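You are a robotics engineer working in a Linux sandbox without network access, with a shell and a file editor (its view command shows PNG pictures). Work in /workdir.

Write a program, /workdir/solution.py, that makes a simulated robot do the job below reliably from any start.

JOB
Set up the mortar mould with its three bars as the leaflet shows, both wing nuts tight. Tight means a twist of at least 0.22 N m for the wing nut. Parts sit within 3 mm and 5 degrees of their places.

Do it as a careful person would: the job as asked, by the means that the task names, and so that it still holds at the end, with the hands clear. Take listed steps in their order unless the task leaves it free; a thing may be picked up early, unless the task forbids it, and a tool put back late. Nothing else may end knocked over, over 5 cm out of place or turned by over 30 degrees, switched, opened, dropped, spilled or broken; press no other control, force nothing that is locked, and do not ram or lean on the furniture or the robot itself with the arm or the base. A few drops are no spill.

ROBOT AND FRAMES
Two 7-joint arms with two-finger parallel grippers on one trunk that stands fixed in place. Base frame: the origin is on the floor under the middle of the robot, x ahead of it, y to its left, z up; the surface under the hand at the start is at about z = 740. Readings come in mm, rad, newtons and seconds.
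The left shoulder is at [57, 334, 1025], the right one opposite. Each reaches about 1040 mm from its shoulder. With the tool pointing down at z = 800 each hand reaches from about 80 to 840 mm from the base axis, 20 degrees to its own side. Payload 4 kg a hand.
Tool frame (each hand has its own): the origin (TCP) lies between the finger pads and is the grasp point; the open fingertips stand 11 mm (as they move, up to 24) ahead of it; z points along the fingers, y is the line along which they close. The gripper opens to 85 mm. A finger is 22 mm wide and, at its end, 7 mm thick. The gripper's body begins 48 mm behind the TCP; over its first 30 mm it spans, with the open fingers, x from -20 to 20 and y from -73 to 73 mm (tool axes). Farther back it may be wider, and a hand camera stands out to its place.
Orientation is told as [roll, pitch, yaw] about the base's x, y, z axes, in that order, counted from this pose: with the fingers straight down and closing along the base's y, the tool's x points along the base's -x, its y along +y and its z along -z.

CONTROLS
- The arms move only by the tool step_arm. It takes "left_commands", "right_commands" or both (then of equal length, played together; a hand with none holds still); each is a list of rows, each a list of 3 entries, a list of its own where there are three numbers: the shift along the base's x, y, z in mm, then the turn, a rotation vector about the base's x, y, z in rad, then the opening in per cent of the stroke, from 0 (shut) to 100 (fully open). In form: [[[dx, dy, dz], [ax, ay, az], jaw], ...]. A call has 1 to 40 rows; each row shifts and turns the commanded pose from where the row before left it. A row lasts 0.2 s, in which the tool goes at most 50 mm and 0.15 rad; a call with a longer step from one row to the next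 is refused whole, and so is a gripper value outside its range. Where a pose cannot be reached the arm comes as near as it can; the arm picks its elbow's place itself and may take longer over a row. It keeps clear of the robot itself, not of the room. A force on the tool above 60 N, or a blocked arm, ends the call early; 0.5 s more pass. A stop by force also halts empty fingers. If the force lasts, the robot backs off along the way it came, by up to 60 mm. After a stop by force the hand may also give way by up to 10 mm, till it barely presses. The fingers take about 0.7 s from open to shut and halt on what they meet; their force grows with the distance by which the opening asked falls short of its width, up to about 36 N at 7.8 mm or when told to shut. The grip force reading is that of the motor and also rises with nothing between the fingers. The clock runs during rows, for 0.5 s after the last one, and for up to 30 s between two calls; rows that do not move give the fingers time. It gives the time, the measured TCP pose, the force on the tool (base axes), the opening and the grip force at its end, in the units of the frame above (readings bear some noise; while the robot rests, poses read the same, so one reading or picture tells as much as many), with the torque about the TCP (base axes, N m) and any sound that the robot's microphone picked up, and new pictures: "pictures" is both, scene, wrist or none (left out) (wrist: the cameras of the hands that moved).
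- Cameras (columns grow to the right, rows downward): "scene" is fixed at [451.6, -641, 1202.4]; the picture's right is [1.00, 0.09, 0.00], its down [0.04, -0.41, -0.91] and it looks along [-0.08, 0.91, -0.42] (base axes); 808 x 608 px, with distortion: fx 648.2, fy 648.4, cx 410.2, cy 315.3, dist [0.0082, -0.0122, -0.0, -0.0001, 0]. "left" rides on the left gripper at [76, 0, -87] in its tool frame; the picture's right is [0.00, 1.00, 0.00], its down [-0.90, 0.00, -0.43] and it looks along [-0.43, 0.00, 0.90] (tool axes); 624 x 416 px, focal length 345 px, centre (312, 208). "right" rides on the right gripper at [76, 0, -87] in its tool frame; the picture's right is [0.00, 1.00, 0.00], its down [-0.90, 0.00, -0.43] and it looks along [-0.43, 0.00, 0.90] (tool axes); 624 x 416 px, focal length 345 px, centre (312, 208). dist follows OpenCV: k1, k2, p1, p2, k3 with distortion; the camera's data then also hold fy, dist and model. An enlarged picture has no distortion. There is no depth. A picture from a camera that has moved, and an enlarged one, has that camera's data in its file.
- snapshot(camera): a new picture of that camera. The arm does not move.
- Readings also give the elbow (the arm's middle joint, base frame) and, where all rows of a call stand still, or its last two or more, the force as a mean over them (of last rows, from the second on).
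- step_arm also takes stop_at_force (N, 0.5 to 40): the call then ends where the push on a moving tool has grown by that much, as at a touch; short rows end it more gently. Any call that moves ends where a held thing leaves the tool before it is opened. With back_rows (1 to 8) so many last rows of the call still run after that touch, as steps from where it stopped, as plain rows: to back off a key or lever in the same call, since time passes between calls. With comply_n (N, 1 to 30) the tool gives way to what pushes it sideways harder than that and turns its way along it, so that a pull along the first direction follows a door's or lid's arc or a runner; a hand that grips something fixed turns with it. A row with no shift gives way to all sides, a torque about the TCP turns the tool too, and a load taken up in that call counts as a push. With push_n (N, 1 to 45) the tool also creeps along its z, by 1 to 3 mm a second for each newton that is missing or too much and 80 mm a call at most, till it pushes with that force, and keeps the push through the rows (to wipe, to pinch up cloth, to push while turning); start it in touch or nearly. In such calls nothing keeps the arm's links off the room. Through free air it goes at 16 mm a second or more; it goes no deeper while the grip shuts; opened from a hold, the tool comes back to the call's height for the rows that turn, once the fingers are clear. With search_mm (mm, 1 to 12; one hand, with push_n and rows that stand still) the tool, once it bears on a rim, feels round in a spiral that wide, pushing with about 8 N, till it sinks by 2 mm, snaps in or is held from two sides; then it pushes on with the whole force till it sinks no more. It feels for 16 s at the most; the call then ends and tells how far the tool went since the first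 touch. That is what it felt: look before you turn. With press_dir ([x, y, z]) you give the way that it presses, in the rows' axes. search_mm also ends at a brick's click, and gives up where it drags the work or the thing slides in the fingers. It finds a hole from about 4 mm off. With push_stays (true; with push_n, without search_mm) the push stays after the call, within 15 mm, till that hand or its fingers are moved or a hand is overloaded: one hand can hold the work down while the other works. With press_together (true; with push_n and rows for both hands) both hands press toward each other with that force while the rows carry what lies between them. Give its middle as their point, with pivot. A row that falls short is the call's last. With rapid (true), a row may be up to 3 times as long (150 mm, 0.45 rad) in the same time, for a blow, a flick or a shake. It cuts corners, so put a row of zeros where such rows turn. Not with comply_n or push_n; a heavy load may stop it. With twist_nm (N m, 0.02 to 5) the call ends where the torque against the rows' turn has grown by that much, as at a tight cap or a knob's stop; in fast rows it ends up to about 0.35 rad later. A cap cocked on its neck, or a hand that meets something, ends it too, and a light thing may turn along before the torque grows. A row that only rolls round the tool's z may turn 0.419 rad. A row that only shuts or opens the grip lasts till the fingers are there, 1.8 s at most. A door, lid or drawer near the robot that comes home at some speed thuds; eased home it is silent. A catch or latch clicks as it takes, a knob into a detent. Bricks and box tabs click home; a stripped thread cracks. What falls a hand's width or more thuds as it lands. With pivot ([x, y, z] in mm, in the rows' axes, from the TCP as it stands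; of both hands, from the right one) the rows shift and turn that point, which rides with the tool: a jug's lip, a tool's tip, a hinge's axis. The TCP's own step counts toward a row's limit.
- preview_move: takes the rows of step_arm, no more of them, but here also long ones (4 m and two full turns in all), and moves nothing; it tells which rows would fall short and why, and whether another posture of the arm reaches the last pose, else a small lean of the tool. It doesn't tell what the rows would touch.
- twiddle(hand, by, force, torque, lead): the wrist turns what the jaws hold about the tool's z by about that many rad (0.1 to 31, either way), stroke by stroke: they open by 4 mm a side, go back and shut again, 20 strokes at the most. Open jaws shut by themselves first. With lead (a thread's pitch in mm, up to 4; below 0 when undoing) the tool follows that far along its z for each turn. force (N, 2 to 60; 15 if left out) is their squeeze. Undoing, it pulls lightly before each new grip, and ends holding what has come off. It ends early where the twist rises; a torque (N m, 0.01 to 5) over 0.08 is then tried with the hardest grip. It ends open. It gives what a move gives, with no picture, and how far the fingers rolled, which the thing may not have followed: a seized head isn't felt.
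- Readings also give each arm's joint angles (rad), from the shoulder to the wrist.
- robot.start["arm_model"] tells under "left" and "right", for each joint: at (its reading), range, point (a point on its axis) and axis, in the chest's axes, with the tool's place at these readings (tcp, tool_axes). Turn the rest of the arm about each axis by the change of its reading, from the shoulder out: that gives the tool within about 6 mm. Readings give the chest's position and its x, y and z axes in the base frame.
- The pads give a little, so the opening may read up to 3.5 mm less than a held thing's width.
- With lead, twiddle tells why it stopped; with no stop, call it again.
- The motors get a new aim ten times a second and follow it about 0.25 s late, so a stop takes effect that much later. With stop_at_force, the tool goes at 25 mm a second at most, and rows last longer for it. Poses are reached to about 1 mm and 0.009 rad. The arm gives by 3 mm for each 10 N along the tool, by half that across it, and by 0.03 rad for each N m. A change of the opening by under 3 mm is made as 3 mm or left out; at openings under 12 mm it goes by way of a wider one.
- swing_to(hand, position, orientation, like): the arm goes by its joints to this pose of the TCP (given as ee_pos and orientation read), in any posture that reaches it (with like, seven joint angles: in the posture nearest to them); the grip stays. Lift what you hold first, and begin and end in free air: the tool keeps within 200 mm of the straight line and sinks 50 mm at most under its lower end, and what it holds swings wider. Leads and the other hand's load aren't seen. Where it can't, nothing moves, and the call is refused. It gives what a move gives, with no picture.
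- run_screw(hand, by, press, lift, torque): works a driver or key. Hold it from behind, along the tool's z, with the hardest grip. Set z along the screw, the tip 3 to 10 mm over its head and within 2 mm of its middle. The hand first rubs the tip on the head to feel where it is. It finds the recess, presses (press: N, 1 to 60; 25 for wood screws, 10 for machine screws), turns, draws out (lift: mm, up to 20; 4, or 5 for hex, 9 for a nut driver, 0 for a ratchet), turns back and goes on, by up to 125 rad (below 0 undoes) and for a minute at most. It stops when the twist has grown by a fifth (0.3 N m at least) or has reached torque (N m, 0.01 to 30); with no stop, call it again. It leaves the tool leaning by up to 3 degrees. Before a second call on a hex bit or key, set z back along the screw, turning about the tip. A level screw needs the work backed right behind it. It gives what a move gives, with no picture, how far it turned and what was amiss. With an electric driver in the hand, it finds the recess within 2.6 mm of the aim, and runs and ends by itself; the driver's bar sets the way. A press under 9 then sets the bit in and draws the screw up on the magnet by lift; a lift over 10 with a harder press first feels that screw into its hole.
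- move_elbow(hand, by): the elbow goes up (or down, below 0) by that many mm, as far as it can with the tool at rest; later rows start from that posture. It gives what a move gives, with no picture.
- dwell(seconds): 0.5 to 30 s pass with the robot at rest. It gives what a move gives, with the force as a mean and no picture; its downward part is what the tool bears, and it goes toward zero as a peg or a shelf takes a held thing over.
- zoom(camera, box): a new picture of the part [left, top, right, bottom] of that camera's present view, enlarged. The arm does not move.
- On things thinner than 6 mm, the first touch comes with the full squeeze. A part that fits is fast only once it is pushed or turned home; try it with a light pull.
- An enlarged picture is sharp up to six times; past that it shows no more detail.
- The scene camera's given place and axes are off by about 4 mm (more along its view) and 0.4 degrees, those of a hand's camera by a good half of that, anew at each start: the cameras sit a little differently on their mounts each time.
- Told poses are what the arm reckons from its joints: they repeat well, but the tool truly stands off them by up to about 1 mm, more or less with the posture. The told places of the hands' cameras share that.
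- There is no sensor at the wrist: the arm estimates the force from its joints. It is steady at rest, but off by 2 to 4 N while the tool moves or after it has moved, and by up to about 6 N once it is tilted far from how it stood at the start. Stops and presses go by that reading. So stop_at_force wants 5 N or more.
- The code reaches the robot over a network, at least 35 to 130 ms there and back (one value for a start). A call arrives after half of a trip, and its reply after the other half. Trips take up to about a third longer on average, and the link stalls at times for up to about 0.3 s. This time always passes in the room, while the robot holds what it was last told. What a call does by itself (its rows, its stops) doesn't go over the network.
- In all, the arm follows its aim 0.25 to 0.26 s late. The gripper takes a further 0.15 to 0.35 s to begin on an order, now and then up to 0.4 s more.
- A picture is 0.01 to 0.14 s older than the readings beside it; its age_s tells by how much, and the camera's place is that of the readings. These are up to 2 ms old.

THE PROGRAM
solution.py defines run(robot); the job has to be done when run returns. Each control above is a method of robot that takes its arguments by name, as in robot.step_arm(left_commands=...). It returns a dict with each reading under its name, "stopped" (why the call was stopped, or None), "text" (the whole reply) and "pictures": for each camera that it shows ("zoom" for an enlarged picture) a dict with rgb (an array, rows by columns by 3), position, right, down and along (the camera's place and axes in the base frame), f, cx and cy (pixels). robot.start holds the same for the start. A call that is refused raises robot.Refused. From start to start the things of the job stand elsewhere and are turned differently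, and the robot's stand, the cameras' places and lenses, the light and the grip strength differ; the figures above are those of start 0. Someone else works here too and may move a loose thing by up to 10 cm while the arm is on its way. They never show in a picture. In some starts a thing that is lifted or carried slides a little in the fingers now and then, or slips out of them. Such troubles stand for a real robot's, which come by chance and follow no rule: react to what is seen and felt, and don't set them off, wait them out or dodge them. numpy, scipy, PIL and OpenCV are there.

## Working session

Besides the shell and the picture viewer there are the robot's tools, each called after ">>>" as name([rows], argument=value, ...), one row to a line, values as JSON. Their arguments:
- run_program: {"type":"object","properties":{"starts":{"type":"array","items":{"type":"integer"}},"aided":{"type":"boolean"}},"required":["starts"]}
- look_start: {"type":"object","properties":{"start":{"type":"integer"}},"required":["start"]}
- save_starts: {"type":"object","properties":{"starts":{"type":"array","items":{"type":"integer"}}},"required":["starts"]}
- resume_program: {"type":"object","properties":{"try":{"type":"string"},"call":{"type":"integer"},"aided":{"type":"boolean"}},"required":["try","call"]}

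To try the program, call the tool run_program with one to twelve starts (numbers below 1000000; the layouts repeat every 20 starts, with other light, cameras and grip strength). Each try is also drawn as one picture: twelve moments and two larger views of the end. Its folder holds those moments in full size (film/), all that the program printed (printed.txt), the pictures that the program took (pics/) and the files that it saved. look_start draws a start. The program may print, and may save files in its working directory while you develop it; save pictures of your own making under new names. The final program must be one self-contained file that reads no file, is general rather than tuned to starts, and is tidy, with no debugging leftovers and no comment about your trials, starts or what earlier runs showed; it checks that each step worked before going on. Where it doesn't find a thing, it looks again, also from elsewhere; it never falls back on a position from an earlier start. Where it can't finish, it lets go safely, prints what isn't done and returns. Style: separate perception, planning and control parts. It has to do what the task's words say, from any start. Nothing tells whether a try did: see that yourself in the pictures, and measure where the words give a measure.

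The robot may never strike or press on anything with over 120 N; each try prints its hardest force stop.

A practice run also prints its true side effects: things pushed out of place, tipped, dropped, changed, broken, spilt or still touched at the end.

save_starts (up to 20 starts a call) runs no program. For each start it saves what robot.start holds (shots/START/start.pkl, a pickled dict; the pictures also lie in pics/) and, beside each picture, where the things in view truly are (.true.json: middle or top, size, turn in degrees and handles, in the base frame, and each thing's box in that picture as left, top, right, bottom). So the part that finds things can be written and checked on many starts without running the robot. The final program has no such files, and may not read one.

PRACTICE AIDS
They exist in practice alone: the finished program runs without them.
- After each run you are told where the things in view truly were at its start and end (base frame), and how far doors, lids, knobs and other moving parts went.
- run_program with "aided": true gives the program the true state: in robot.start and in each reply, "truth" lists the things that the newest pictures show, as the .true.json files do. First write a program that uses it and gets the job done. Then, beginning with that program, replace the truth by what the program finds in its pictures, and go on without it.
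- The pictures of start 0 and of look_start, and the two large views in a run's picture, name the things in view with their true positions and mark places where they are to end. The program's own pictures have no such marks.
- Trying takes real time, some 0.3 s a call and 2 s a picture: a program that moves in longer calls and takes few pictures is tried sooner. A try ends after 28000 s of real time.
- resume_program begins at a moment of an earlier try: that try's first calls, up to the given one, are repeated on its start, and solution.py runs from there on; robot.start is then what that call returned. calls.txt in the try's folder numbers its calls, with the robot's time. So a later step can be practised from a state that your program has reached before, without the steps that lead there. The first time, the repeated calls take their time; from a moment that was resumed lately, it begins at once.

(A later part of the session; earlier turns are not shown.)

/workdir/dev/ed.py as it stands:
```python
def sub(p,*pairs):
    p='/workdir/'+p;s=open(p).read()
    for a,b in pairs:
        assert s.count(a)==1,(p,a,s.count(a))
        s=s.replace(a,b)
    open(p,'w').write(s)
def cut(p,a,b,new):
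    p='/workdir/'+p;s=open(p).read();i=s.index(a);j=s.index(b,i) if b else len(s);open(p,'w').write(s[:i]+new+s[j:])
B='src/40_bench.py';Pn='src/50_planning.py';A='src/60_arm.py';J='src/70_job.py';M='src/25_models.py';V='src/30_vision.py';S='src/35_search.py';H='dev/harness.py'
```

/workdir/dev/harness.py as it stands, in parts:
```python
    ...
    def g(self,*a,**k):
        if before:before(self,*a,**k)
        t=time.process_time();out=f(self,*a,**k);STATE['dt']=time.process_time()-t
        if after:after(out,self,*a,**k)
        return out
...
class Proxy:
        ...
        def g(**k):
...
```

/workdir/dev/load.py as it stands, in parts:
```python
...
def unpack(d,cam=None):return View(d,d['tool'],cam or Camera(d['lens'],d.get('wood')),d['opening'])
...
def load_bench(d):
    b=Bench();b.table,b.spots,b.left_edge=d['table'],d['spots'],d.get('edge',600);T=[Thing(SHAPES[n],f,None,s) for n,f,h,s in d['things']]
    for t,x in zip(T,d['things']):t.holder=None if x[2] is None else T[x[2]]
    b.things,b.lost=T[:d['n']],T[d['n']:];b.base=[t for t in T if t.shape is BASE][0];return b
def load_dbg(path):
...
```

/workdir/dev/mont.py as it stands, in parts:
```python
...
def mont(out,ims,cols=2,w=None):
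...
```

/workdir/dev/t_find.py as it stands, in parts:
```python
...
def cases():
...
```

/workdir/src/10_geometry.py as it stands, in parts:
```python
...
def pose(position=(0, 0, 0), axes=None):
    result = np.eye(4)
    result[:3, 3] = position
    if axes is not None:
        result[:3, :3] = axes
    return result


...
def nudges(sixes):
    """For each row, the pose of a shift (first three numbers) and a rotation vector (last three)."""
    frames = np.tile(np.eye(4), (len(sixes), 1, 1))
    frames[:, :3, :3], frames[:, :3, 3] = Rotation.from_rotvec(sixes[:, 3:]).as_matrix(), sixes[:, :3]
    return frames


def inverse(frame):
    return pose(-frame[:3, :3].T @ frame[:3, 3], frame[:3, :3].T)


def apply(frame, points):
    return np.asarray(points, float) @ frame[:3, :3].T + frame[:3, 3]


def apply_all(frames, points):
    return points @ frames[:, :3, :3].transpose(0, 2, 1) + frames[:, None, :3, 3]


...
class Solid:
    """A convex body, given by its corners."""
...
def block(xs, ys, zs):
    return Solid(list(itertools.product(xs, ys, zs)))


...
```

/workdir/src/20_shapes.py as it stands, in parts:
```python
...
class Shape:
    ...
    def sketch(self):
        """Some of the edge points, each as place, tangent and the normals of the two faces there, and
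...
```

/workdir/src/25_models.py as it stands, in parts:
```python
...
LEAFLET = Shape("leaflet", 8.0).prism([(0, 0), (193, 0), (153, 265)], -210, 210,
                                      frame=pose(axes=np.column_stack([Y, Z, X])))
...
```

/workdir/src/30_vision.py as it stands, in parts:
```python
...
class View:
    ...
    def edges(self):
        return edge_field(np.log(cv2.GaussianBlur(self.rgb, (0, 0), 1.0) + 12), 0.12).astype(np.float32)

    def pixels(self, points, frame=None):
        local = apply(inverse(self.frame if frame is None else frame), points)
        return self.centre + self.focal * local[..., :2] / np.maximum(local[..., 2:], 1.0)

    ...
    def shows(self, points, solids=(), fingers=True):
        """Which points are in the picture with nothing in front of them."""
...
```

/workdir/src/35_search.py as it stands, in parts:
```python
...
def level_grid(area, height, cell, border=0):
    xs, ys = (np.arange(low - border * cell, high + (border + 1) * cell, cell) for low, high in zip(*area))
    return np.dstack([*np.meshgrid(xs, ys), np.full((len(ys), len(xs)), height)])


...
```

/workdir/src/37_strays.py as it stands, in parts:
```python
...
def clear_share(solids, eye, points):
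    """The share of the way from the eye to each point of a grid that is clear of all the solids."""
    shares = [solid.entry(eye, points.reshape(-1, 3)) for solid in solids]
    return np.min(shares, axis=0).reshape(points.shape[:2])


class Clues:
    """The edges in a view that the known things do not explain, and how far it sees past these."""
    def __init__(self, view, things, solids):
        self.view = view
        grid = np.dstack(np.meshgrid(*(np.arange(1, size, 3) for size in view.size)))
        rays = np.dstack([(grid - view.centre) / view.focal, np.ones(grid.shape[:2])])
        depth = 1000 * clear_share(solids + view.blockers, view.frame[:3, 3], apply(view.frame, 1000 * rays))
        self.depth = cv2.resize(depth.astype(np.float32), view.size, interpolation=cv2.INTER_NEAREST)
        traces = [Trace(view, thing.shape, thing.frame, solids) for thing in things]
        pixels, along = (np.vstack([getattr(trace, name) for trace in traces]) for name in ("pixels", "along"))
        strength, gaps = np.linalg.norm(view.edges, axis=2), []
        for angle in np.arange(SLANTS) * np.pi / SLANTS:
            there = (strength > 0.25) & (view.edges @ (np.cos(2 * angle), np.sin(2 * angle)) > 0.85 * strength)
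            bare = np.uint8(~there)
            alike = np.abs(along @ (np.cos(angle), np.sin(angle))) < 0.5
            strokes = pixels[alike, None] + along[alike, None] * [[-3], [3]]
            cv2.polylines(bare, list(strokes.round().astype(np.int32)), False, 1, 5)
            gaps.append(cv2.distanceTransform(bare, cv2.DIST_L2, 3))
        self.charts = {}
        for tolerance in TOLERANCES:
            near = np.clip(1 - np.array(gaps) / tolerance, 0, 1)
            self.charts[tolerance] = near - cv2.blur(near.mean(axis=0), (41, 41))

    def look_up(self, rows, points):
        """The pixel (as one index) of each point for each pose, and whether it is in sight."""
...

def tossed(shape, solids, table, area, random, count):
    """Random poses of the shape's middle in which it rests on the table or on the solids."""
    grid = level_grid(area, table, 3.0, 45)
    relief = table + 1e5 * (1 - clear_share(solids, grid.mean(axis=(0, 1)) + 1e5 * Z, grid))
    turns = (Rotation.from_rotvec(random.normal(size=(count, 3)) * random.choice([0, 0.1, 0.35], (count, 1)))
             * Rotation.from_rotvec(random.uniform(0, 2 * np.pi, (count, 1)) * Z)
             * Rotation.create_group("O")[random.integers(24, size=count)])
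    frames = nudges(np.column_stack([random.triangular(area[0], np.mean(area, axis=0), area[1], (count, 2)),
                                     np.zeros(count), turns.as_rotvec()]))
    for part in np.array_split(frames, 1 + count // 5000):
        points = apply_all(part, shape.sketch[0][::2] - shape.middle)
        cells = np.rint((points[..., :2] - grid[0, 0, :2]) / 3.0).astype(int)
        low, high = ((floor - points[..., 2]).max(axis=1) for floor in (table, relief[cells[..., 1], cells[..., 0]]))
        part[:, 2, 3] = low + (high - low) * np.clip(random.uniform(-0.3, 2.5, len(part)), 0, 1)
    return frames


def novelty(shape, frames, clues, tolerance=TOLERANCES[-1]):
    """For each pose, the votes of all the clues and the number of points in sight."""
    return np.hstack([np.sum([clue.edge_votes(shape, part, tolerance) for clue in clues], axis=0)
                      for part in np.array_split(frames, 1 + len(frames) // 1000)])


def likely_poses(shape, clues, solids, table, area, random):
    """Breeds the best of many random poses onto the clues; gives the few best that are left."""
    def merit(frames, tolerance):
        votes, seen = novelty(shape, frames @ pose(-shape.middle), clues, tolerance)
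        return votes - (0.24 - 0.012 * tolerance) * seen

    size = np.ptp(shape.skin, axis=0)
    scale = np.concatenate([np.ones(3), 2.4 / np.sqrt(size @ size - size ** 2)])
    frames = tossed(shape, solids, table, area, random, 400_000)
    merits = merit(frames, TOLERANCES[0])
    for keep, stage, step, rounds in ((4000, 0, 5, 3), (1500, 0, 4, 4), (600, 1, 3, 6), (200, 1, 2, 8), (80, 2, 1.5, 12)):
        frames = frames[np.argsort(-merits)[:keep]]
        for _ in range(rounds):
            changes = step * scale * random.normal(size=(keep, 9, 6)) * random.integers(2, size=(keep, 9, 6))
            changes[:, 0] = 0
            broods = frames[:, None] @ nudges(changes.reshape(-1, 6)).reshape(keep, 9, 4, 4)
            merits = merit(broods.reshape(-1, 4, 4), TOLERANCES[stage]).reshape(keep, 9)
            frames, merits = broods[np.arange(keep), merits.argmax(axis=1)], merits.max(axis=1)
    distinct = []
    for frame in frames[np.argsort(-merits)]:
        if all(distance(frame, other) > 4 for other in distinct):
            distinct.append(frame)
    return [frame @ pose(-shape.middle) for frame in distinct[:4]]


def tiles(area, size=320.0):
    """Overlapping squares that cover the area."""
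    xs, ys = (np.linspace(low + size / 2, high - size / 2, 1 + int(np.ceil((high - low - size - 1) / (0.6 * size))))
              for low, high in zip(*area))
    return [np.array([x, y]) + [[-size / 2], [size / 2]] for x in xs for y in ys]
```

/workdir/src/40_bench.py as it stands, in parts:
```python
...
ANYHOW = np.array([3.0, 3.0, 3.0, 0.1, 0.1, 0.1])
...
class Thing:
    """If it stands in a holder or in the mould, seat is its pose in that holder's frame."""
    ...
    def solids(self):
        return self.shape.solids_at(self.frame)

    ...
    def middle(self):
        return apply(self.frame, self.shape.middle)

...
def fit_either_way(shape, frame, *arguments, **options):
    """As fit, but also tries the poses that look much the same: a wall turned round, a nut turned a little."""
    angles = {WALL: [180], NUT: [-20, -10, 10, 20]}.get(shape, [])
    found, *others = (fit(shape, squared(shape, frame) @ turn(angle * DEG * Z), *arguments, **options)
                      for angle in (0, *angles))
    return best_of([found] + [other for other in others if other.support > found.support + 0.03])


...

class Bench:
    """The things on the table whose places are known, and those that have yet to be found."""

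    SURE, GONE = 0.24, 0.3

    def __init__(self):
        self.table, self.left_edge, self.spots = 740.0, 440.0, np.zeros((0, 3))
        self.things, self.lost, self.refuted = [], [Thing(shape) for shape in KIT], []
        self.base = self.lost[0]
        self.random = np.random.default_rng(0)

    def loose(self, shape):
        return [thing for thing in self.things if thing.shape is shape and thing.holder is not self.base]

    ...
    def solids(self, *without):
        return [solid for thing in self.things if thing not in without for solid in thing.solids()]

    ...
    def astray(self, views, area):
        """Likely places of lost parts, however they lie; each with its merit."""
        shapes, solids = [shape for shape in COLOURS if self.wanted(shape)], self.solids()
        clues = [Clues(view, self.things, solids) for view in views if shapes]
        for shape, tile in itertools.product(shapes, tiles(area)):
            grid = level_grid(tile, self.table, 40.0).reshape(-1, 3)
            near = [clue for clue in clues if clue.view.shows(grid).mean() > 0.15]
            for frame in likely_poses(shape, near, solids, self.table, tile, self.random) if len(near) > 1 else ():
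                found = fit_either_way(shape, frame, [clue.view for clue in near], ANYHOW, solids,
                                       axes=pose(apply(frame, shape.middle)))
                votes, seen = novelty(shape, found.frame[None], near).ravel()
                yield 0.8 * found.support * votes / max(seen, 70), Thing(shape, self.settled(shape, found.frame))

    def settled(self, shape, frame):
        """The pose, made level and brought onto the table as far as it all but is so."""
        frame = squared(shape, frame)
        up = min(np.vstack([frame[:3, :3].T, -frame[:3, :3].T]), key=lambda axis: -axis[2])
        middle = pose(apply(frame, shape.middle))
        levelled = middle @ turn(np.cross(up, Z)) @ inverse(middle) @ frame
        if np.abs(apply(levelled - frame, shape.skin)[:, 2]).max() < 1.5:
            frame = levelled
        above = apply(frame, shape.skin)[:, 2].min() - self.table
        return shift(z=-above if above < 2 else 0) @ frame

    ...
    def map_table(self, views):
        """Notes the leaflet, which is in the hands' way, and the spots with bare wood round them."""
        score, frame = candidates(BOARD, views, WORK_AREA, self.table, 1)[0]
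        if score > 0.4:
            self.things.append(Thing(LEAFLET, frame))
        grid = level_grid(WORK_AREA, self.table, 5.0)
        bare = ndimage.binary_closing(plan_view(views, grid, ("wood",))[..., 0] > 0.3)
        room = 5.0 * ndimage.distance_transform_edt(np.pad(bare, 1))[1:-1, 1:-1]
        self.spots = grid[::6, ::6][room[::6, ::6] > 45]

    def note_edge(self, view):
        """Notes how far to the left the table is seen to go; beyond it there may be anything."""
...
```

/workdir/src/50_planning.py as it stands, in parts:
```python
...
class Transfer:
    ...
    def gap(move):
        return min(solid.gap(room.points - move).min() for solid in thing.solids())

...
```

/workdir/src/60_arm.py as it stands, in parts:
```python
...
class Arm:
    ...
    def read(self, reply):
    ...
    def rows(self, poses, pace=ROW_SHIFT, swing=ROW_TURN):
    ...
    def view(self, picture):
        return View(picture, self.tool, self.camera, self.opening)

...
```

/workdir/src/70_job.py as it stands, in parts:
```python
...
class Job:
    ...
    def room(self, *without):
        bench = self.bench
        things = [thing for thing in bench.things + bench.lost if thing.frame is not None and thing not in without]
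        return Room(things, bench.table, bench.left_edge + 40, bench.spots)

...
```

```bash
cd /workdir; cat > /tmp/crop.py <<'E'
exec(open('/workdir/dev/load.py').read())
C=dict(json.load(open('/workdir/dev/cases.json')));rows=[]
for a in sys.argv[1:]:
    r,n=a.split(':');d=pickle.load(open(f'/workdir/runs/{r}/revise{n}.pkl','rb'));Vs=[unpack(v) for v in d['views']];T=np.array(C[a]);row=[]
    print(a,[(t['centre'],t.get('size'),t.get('turn')) for t in d['truth'] if np.allclose(t['centre'],T)])
    for v in Vs:
        p=v.pixels(T[None])[0];im=cv2.getRectSubPix(v.rgb.astype(np.uint8)[:,:,::-1].copy(),(110,110),(float(np.clip(p[0],0,623)),float(np.clip(p[1],0,415))));row.append(cv2.resize(im,None,fx=2.2,fy=2.2,interpolation=cv2.INTER_CUBIC))
    rows.append(np.hstack(row))
if len(rows)%2:rows.append(rows[0]*0)
cv2.imwrite('/tmp/a.png',np.vstack([np.hstack(rows[i:i+2]) for i in range(0,len(rows),2)]))
E
python3 /tmp/crop.py 029_start5:4 029_start5:18 029_start19:31 029_start19:27 029_start3:4 029_start2:8
```

```text
029_start5:4 [([396.0, -20.0, 747.0], [40.0, 17.0, 21.0], None)]
029_start5:18 [([409.0, -34.0, 747.0], [40.0, 17.0, 21.0], None)]
029_start19:31 [([526.0, -106.0, 750.0], [40.0, 17.0, 21.0], None)]
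029_start19:27 [([435.0, -62.0, 747.0], [40.0, 17.0, 21.0], None)]
029_start3:4 [([521.0, 142.0, 775.0], [8.0, 47.0, 40.0], None)]
029_start2:8 [([315.0, 44.0, 760.0], [8.0, 47.0, 40.0], None)]
```

View /tmp/a.png

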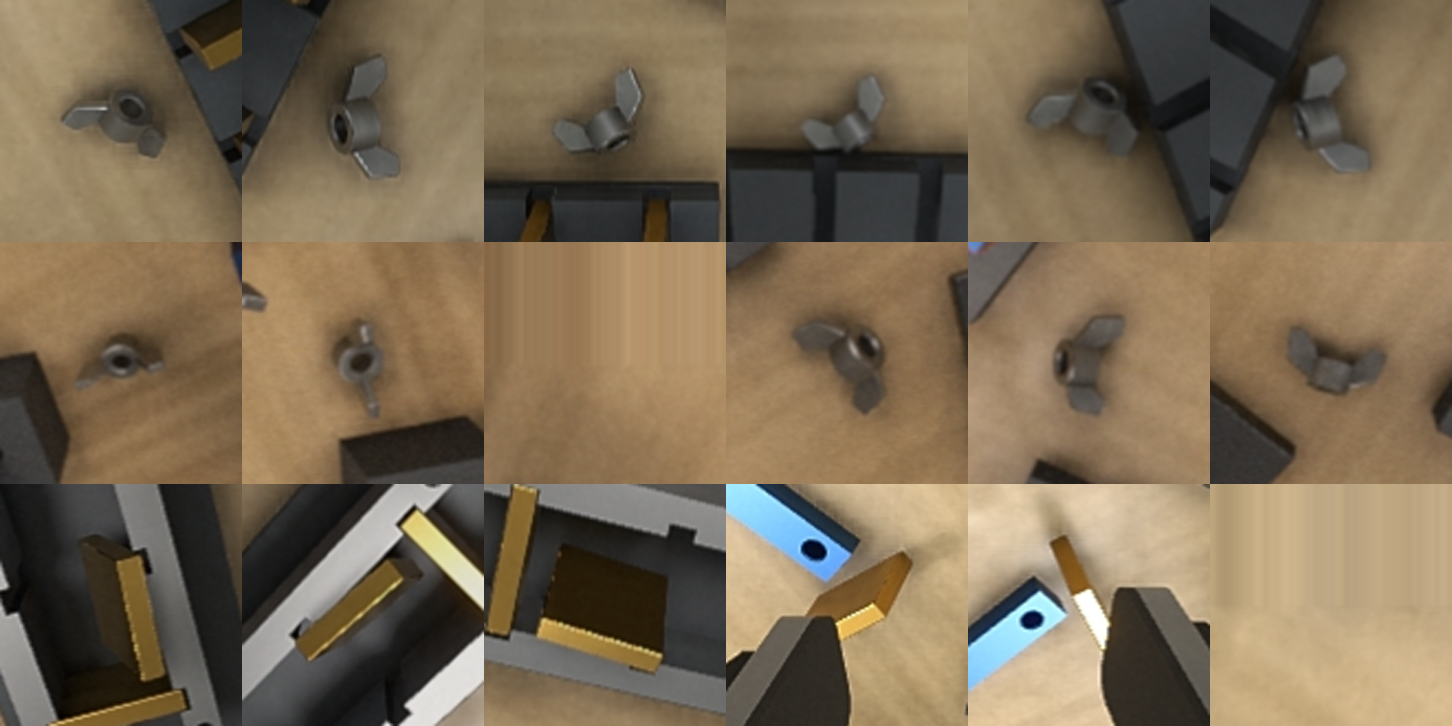

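```bash
cd /workdir; python3 - <<'E'
exec(open('dev/ed.py').read())
St='src/37_strays.py'
sub(St,("""        self.charts = {}
""","""        self.bustle, self.charts = cv2.GaussianBlur(np.float32(np.min(gaps, axis=0) == 0), (0, 0), 9), {}
"""))
cut(St,'def tossed(','def novelty(','''class Ground:
    """The top of all that is known within an area, and how likely something unknown lies on each spot."""

    CELL, BORDER = 3.0, 45

    def __init__(self, clues, solids, table, area, is_open):
        self.table, self.grid = table, level_grid(area, table, self.CELL, self.BORDER)
        self.relief = table + 1e5 * (1 - clear_share(solids, self.grid.mean(axis=(0, 1)) + 1e5 * Z, self.grid))
        self.spots = np.dstack([self.grid[..., :2], self.relief + 6])[self.BORDER:-self.BORDER,
                                                                      self.BORDER:-self.BORDER].reshape(-1, 3)
        signs = []
        for clue in clues:
            index, seen = clue.look_up(inverse(clue.view.frame)[:3, None], self.spots)
            signs.append((clue.bustle.take(index) * seen)[0])
        agreed = (np.sum(signs, axis=0) ** 2 - np.sum(np.square(signs), axis=0)) / np.maximum(
            np.count_nonzero(signs, axis=0), 2) ** 2
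        self.odds = (np.minimum(agreed, 0.03) + 1e-4) * is_open(self.spots)

    def toss(self, shape, random, count):
        """Random poses of the shape's middle in which it rests on the table or on what stands there."""
        turns = (Rotation.from_rotvec(random.normal(size=(count, 3)) * random.choice([0, 0.15, 0.45], (count, 1)))
                 * Rotation.from_rotvec(random.uniform(0, 2 * np.pi, (count, 1)) * Z)
                 * Rotation.create_group("O")[random.integers(24, size=count)])
        places = random.choice(self.spots, count, p=self.odds / self.odds.sum()) + random.uniform(-4, 4, (count, 3))
        frames = nudges(np.column_stack([places * (1, 1, 0), turns.as_rotvec()]))
        for part in np.array_split(frames, 1 + count // 5000):
            points = apply_all(part, shape.sketch[0][::2] - shape.middle)
            cells = np.rint((points[..., :2] - self.grid[0, 0, :2]) / self.CELL).astype(int)
            low, high = ((floor - points[..., 2]).max(axis=1)
                         for floor in (self.table, self.relief[cells[..., 1], cells[..., 0]]))
            part[:, 2, 3] = low + (high - low) * np.clip(random.uniform(-0.5, 2.0, len(part)), 0, 1)
        return frames


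''')
sub(St,("def likely_poses(shape, clues, solids, table, area, random):","def likely_poses(shape, clues, ground, random):"),
("tossed(shape, solids, table, area, random, 400_000)","ground.toss(shape, random, 400_000)"))
cut(B,"        for shape, tile in itertools.product(shapes, tiles(area)):","    def settled",'''        for tile in tiles(area):
            grid = level_grid(tile, self.table, 40.0).reshape(-1, 3)
            near = [clue for clue in clues if (clue.view.shows(grid) & self.is_open(grid)).mean() > 0.1]
            ground = Ground(near, solids, self.table, tile, self.is_open) if len(near) > 1 else None
            for shape in shapes if ground else ():
                for frame in likely_poses(shape, near, ground, self.random):
                    found = fit_either_way(shape, frame, [clue.view for clue in near], ANYHOW, solids,
                                           axes=pose(apply(frame, shape.middle)))
                    votes, seen = novelty(shape, found.frame[None], near).ravel()
                    part = Thing(shape, self.settled(shape, found.frame))
                    yield 0.8 * found.support * votes / max(seen, 70) * self.is_open(part.middle()[None])[0], part

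    def is_open(self, points):
        """Which of the points are over the table, and not over the leaflet."""
        points = points * (1, 1, 0) + (0, 0, self.table + 1)
        covered = [solid.gap(points) < 0 for leaflet in self.loose(LEAFLET) for solid in leaflet.solids()]
        return (self.top.gap(points) < 0) & ~np.any(covered, axis=0)

''')
sub(B,("""        self.spots = grid[::6, ::6][room[::6, ::6] > 45]
""","""        self.spots = grid[::6, ::6][room[::6, ::6] > 45]
        self.top = table_top(self.spots)
"""),
("class Bench:",'''def table_top(spots):
    """A slab that reaches from the bare spots out to about the table's edges."""
    return Solid((spots[:, None] + block((-65, 65), (-65, 65), (-5, 5)).corners).reshape(-1, 3))


class Bench:'''),
("""        self.base = self.lost[0]
""","""        self.base, self.top = self.lost[0], None
"""))
sub('dev/load.py',("    b.things,b.lost=T[:d['n']]","    b.top=table_top(b.spots) if len(b.spots) else None\n    b.things,b.lost=T[:d['n']]"))
E
cat > /tmp/g.py <<'E'
exec(open('/workdir/dev/load.py').read())
ims=[]
for a in sys.argv[1:]:
    r,n=a.split(':');d=pickle.load(open(f'/workdir/runs/{r}/revise{n}.pkl','rb'));b=load_bench(d['bench']);Vs=[unpack(v) for v in d['views']]
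    so=b.solids();cl=[Clues(v,b.things,so) for v in Vs];g=Ground(cl,so,740,d['area'],b.is_open);sh=(g.grid.shape[0]-90,g.grid.shape[1]-90)
    o=g.odds.reshape(sh);print(a,o.max(),o.mean(),b.spots.min(0),b.spots.max(0),b.left_edge)
    im=cv2.applyColorMap(np.uint8(255*np.sqrt(o/.0301)),cv2.COLORMAP_JET)[::-1];ims.append(cv2.resize(im,(480,480),interpolation=cv2.INTER_NEAREST))
mont('/tmp/a.png',ims,3,480)
E
python3 /tmp/g.py 029_start5:4 029_start2:19 029_start19:31 029_start3:4 029_start2:23 029_start19:21; dev/find_all 029_start5:4 029_start2:19 029_start19:31 029_start3:4 029_start5:18 029_start19:27 029_start5:10 029_start5:6 029_start2:8; cat /tmp/f.txt
```

```text
029_start5:4 0.0301 0.010176709628954398 [ 270. -420.  740.] [900. 570. 740.] 635.0
029_start2:19 0.0301 0.008523196797635385 [ 270. -420.  740.] [900. 570. 740.] 630.0
029_start19:31 0.0301 0.008451670877789955 [ 330. -420.  740.] [900. 540. 740.] 590.0
029_start3:4 0.0301 0.010884705564639899 [ 420. -420.  740.] [900. 510. 740.] 575.0
029_start2:23 0.0301 0.00761743744898108 [ 270. -420.  740.] [900. 570. 740.] 630.0
029_start19:21 0.0301 0.007454286892007946 [ 330. -420.  740.] [900. 540. 740.] 590.0
029_start19:31 wing_nut BAD err -1.0 true 0.00 false 0.17 off 92 z 750 t 5
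029_start2:19 wing_nut BAD err -1.0 true 0.00 false 0.07 off 122 z 759 t 5
029_start2:8 divider BAD err -1.0 true 0.00 false 0.46 off 144 z 760 t 5
029_start3:4 divider BAD err -1.0 true 0.00 false 0.01 off 1 z 775 t 5
029_start5:10 wing_nut BAD err -1.0 true 0.00 false 0.04 off 34 z 747 t 6
029_start5:18 wing_nut BAD err -1.0 true 0.00 false 0.03 off 76 z 747 t 5
029_start5:4 wing_nut BAD err -1.0 true 0.00 false 0.22 off 34 z 747 t 5
029_start5:6 wing_nut BAD err -1.0 true 0.00 false 0.04 off 34 z 747 t 5
029_start19:27 wing_nut OK err 0.9 true 0.24 false 0.09 off 34 z 747 t 6
029_start19:31 wing_nut BAD err -1.0 true 0.00 false 0.17 off 92 z 750 t 5
029_start2:19 wing_nut BAD err -1.0 true 0.00 false 0.07 off 122 z 759 t 5
029_start2:8 divider BAD err -1.0 true 0.00 false 0.46 off 144 z 760 t 5
029_start3:4 divider BAD err -1.0 true 0.00 false 0.01 off 1 z 775 t 5
029_start5:10 wing_nut BAD err -1.0 true 0.00 false 0.04 off 34 z 747 t 6
029_start5:18 wing_nut BAD err -1.0 true 0.00 false 0.03 off 76 z 747 t 5
029_start5:4 wing_nut BAD err -1.0 true 0.00 false 0.22 off 34 z 747 t 5
029_start5:6 wing_nut BAD err -1.0 true 0.00 false 0.04 off 34 z 747 t 5awk: cmd. line:1: (FILENAME=/tmp/f.txt FNR=9) fatal: division by zero attempted
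```

```bash
cd /workdir && wc -l src/* && cat src/37_strays.py
```

```text
   131 src/10_geometry.py
   168 src/20_shapes.py
   124 src/25_models.py
   194 src/30_vision.py
   120 src/35_search.py
   135 src/37_strays.py
   333 src/40_bench.py
   356 src/50_planning.py
   133 src/60_arm.py
   396 src/70_job.py
     9 src/90_main.py
  2099 total


# ======================================================================================
# Perception: finding a fallen part, however it lies
# ======================================================================================

SLANTS = 8
TOLERANCES = (12.0, 7.0, 3.5)


def clear_share(solids, eye, points):
    """The share of the way from the eye to each point of a grid that is clear of all the solids."""
    shares = [solid.entry(eye, points.reshape(-1, 3)) for solid in solids]
    return np.min(shares, axis=0).reshape(points.shape[:2])


class Clues:
    """The edges in a view that the known things do not explain, and how far it sees past these."""

    def __init__(self, view, things, solids):
        self.view = view
        grid = np.dstack(np.meshgrid(*(np.arange(1, size, 3) for size in view.size)))
        rays = np.dstack([(grid - view.centre) / view.focal, np.ones(grid.shape[:2])])
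        depth = 1000 * clear_share(solids + view.blockers, view.frame[:3, 3], apply(view.frame, 1000 * rays))
        self.depth = cv2.resize(depth.astype(np.float32), view.size, interpolation=cv2.INTER_NEAREST)
        traces = [Trace(view, thing.shape, thing.frame, solids) for thing in things]
        pixels, along = (np.vstack([getattr(trace, name) for trace in traces]) for name in ("pixels", "along"))
        strength, gaps = np.linalg.norm(view.edges, axis=2), []
        for angle in np.arange(SLANTS) * np.pi / SLANTS:
            there = (strength > 0.25) & (view.edges @ (np.cos(2 * angle), np.sin(2 * angle)) > 0.85 * strength)
            bare = np.uint8(~there)
            alike = np.abs(along @ (np.cos(angle), np.sin(angle))) < 0.5
            strokes = pixels[alike, None] + along[alike, None] * [[-3], [3]]
            cv2.polylines(bare, list(strokes.round().astype(np.int32)), False, 1, 5)
            gaps.append(cv2.distanceTransform(bare, cv2.DIST_L2, 3))
        self.bustle, self.charts = cv2.GaussianBlur(np.float32(np.min(gaps, axis=0) == 0), (0, 0), 9), {}
        for tolerance in TOLERANCES:
            near = np.clip(1 - np.array(gaps) / tolerance, 0, 1)
            self.charts[tolerance] = near - cv2.blur(near.mean(axis=0), (41, 41))

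    def look_up(self, rows, points):
        """The pixel (as one index) of each point for each pose, and whether it is in sight."""
        x, y, z = (row[:, :3] @ points.T + row[:, 3:] for row in rows)
        scale = np.float32(self.view.focal) / np.maximum(z, 20)
        (width, height), (cx, cy) = self.view.size.tolist(), (self.view.centre + 0.5).tolist()
        u, v = (x * scale + cx).astype(np.int32), (y * scale + cy).astype(np.int32)
        inside = (u >= 0) & (u < width) & (v >= 0) & (v < height)
        index = (v * width + u) * inside
        return index, inside & (z < self.depth.take(index) + 3)

    def edge_votes(self, shape, frames, tolerance):
        """For each pose: how many of the shape's edge points the clues bear out, and how many are in sight."""
        point, tangent, first, second, smooth = shape.sketch
        local = (inverse(self.view.frame) @ frames).astype(np.float32)
        rows = local[:, :3].transpose(1, 0, 2)
        eye = -np.einsum("mij,mi->mj", local[:, :3, :3], local[:, :3, 3])
        first, second = (eye @ normal.T > np.sum(normal * point, axis=1) for normal in (first, second))
        index, seen = self.look_up(rows, point)
        seen &= (first ^ second) | (first & ~smooth)
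        across, down = (row[:, :3] @ np.cross(point, tangent).T - np.cross(row[:, :3], eye) @ tangent.T
                        for row in rows[:2])
        slant = np.rint(np.arctan2(down, across) * (SLANTS / np.pi)).astype(np.int32) & (SLANTS - 1)
        return np.sum(self.charts[tolerance].take(slant * self.depth.size + index) * seen, axis=1), seen.sum(axis=1)


class Ground:
    """The top of all that is known within an area, and how likely something unknown lies on each spot."""

    CELL, BORDER = 3.0, 45

    def __init__(self, clues, solids, table, area, is_open):
        self.table, self.grid = table, level_grid(area, table, self.CELL, self.BORDER)
        self.relief = table + 1e5 * (1 - clear_share(solids, self.grid.mean(axis=(0, 1)) + 1e5 * Z, self.grid))
        self.spots = np.dstack([self.grid[..., :2], self.relief + 6])[self.BORDER:-self.BORDER,
                                                                      self.BORDER:-self.BORDER].reshape(-1, 3)
        signs = []
        for clue in clues:
            index, seen = clue.look_up(inverse(clue.view.frame)[:3, None], self.spots)
            signs.append((clue.bustle.take(index) * seen)[0])
        agreed = (np.sum(signs, axis=0) ** 2 - np.sum(np.square(signs), axis=0)) / np.maximum(
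            np.count_nonzero(signs, axis=0), 2) ** 2
        self.odds = (np.minimum(agreed, 0.03) + 1e-4) * is_open(self.spots)

    def toss(self, shape, random, count):
        """Random poses of the shape's middle in which it rests on the table or on what stands there."""
        turns = (Rotation.from_rotvec(random.normal(size=(count, 3)) * random.choice([0, 0.15, 0.45], (count, 1)))
                 * Rotation.from_rotvec(random.uniform(0, 2 * np.pi, (count, 1)) * Z)
                 * Rotation.create_group("O")[random.integers(24, size=count)])
        places = random.choice(self.spots, count, p=self.odds / self.odds.sum()) + random.uniform(-4, 4, (count, 3))
        frames = nudges(np.column_stack([places * (1, 1, 0), turns.as_rotvec()]))
        for part in np.array_split(frames, 1 + count // 5000):
            points = apply_all(part, shape.sketch[0][::2] - shape.middle)
            cells = np.rint((points[..., :2] - self.grid[0, 0, :2]) / self.CELL).astype(int)
            low, high = ((floor - points[..., 2]).max(axis=1)
                         for floor in (self.table, self.relief[cells[..., 1], cells[..., 0]]))
            part[:, 2, 3] = low + (high - low) * np.clip(random.uniform(-0.5, 2.0, len(part)), 0, 1)
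        return frames


def novelty(shape, frames, clues, tolerance=TOLERANCES[-1]):
    """For each pose, the votes of all the clues and the number of points in sight."""
    return np.hstack([np.sum([clue.edge_votes(shape, part, tolerance) for clue in clues], axis=0)
                      for part in np.array_split(frames, 1 + len(frames) // 1000)])


def likely_poses(shape, clues, ground, random):
    """Breeds the best of many random poses onto the clues; gives the few best that are left."""
    def merit(frames, tolerance):
        votes, seen = novelty(shape, frames @ pose(-shape.middle), clues, tolerance)
        return votes - (0.24 - 0.012 * tolerance) * seen

    size = np.ptp(shape.skin, axis=0)
    scale = np.concatenate([np.ones(3), 2.4 / np.sqrt(size @ size - size ** 2)])
    frames = ground.toss(shape, random, 400_000)
    merits = merit(frames, TOLERANCES[0])
    for keep, stage, step, rounds in ((4000, 0, 5, 3), (1500, 0, 4, 4), (600, 1, 3, 6), (200, 1, 2, 8), (80, 2, 1.5, 12)):
        frames = frames[np.argsort(-merits)[:keep]]
        for _ in range(rounds):
            changes = step * scale * random.normal(size=(keep, 9, 6)) * random.integers(2, size=(keep, 9, 6))
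            changes[:, 0] = 0
            broods = frames[:, None] @ nudges(changes.reshape(-1, 6)).reshape(keep, 9, 4, 4)
            merits = merit(broods.reshape(-1, 4, 4), TOLERANCES[stage]).reshape(keep, 9)
            frames, merits = broods[np.arange(keep), merits.argmax(axis=1)], merits.max(axis=1)
    distinct = []
    for frame in frames[np.argsort(-merits)]:
        if all(distance(frame, other) > 4 for other in distinct):
            distinct.append(frame)
    return [frame @ pose(-shape.middle) for frame in distinct[:4]]


def tiles(area, size=320.0):
    """Overlapping squares that cover the area."""
    xs, ys = (np.linspace(low + size / 2, high - size / 2, 1 + int(np.ceil((high - low - size - 1) / (0.6 * size))))
              for low, high in zip(*area))
    return [np.array([x, y]) + [[-size / 2], [size / 2]] for x in xs for y in ys]
```

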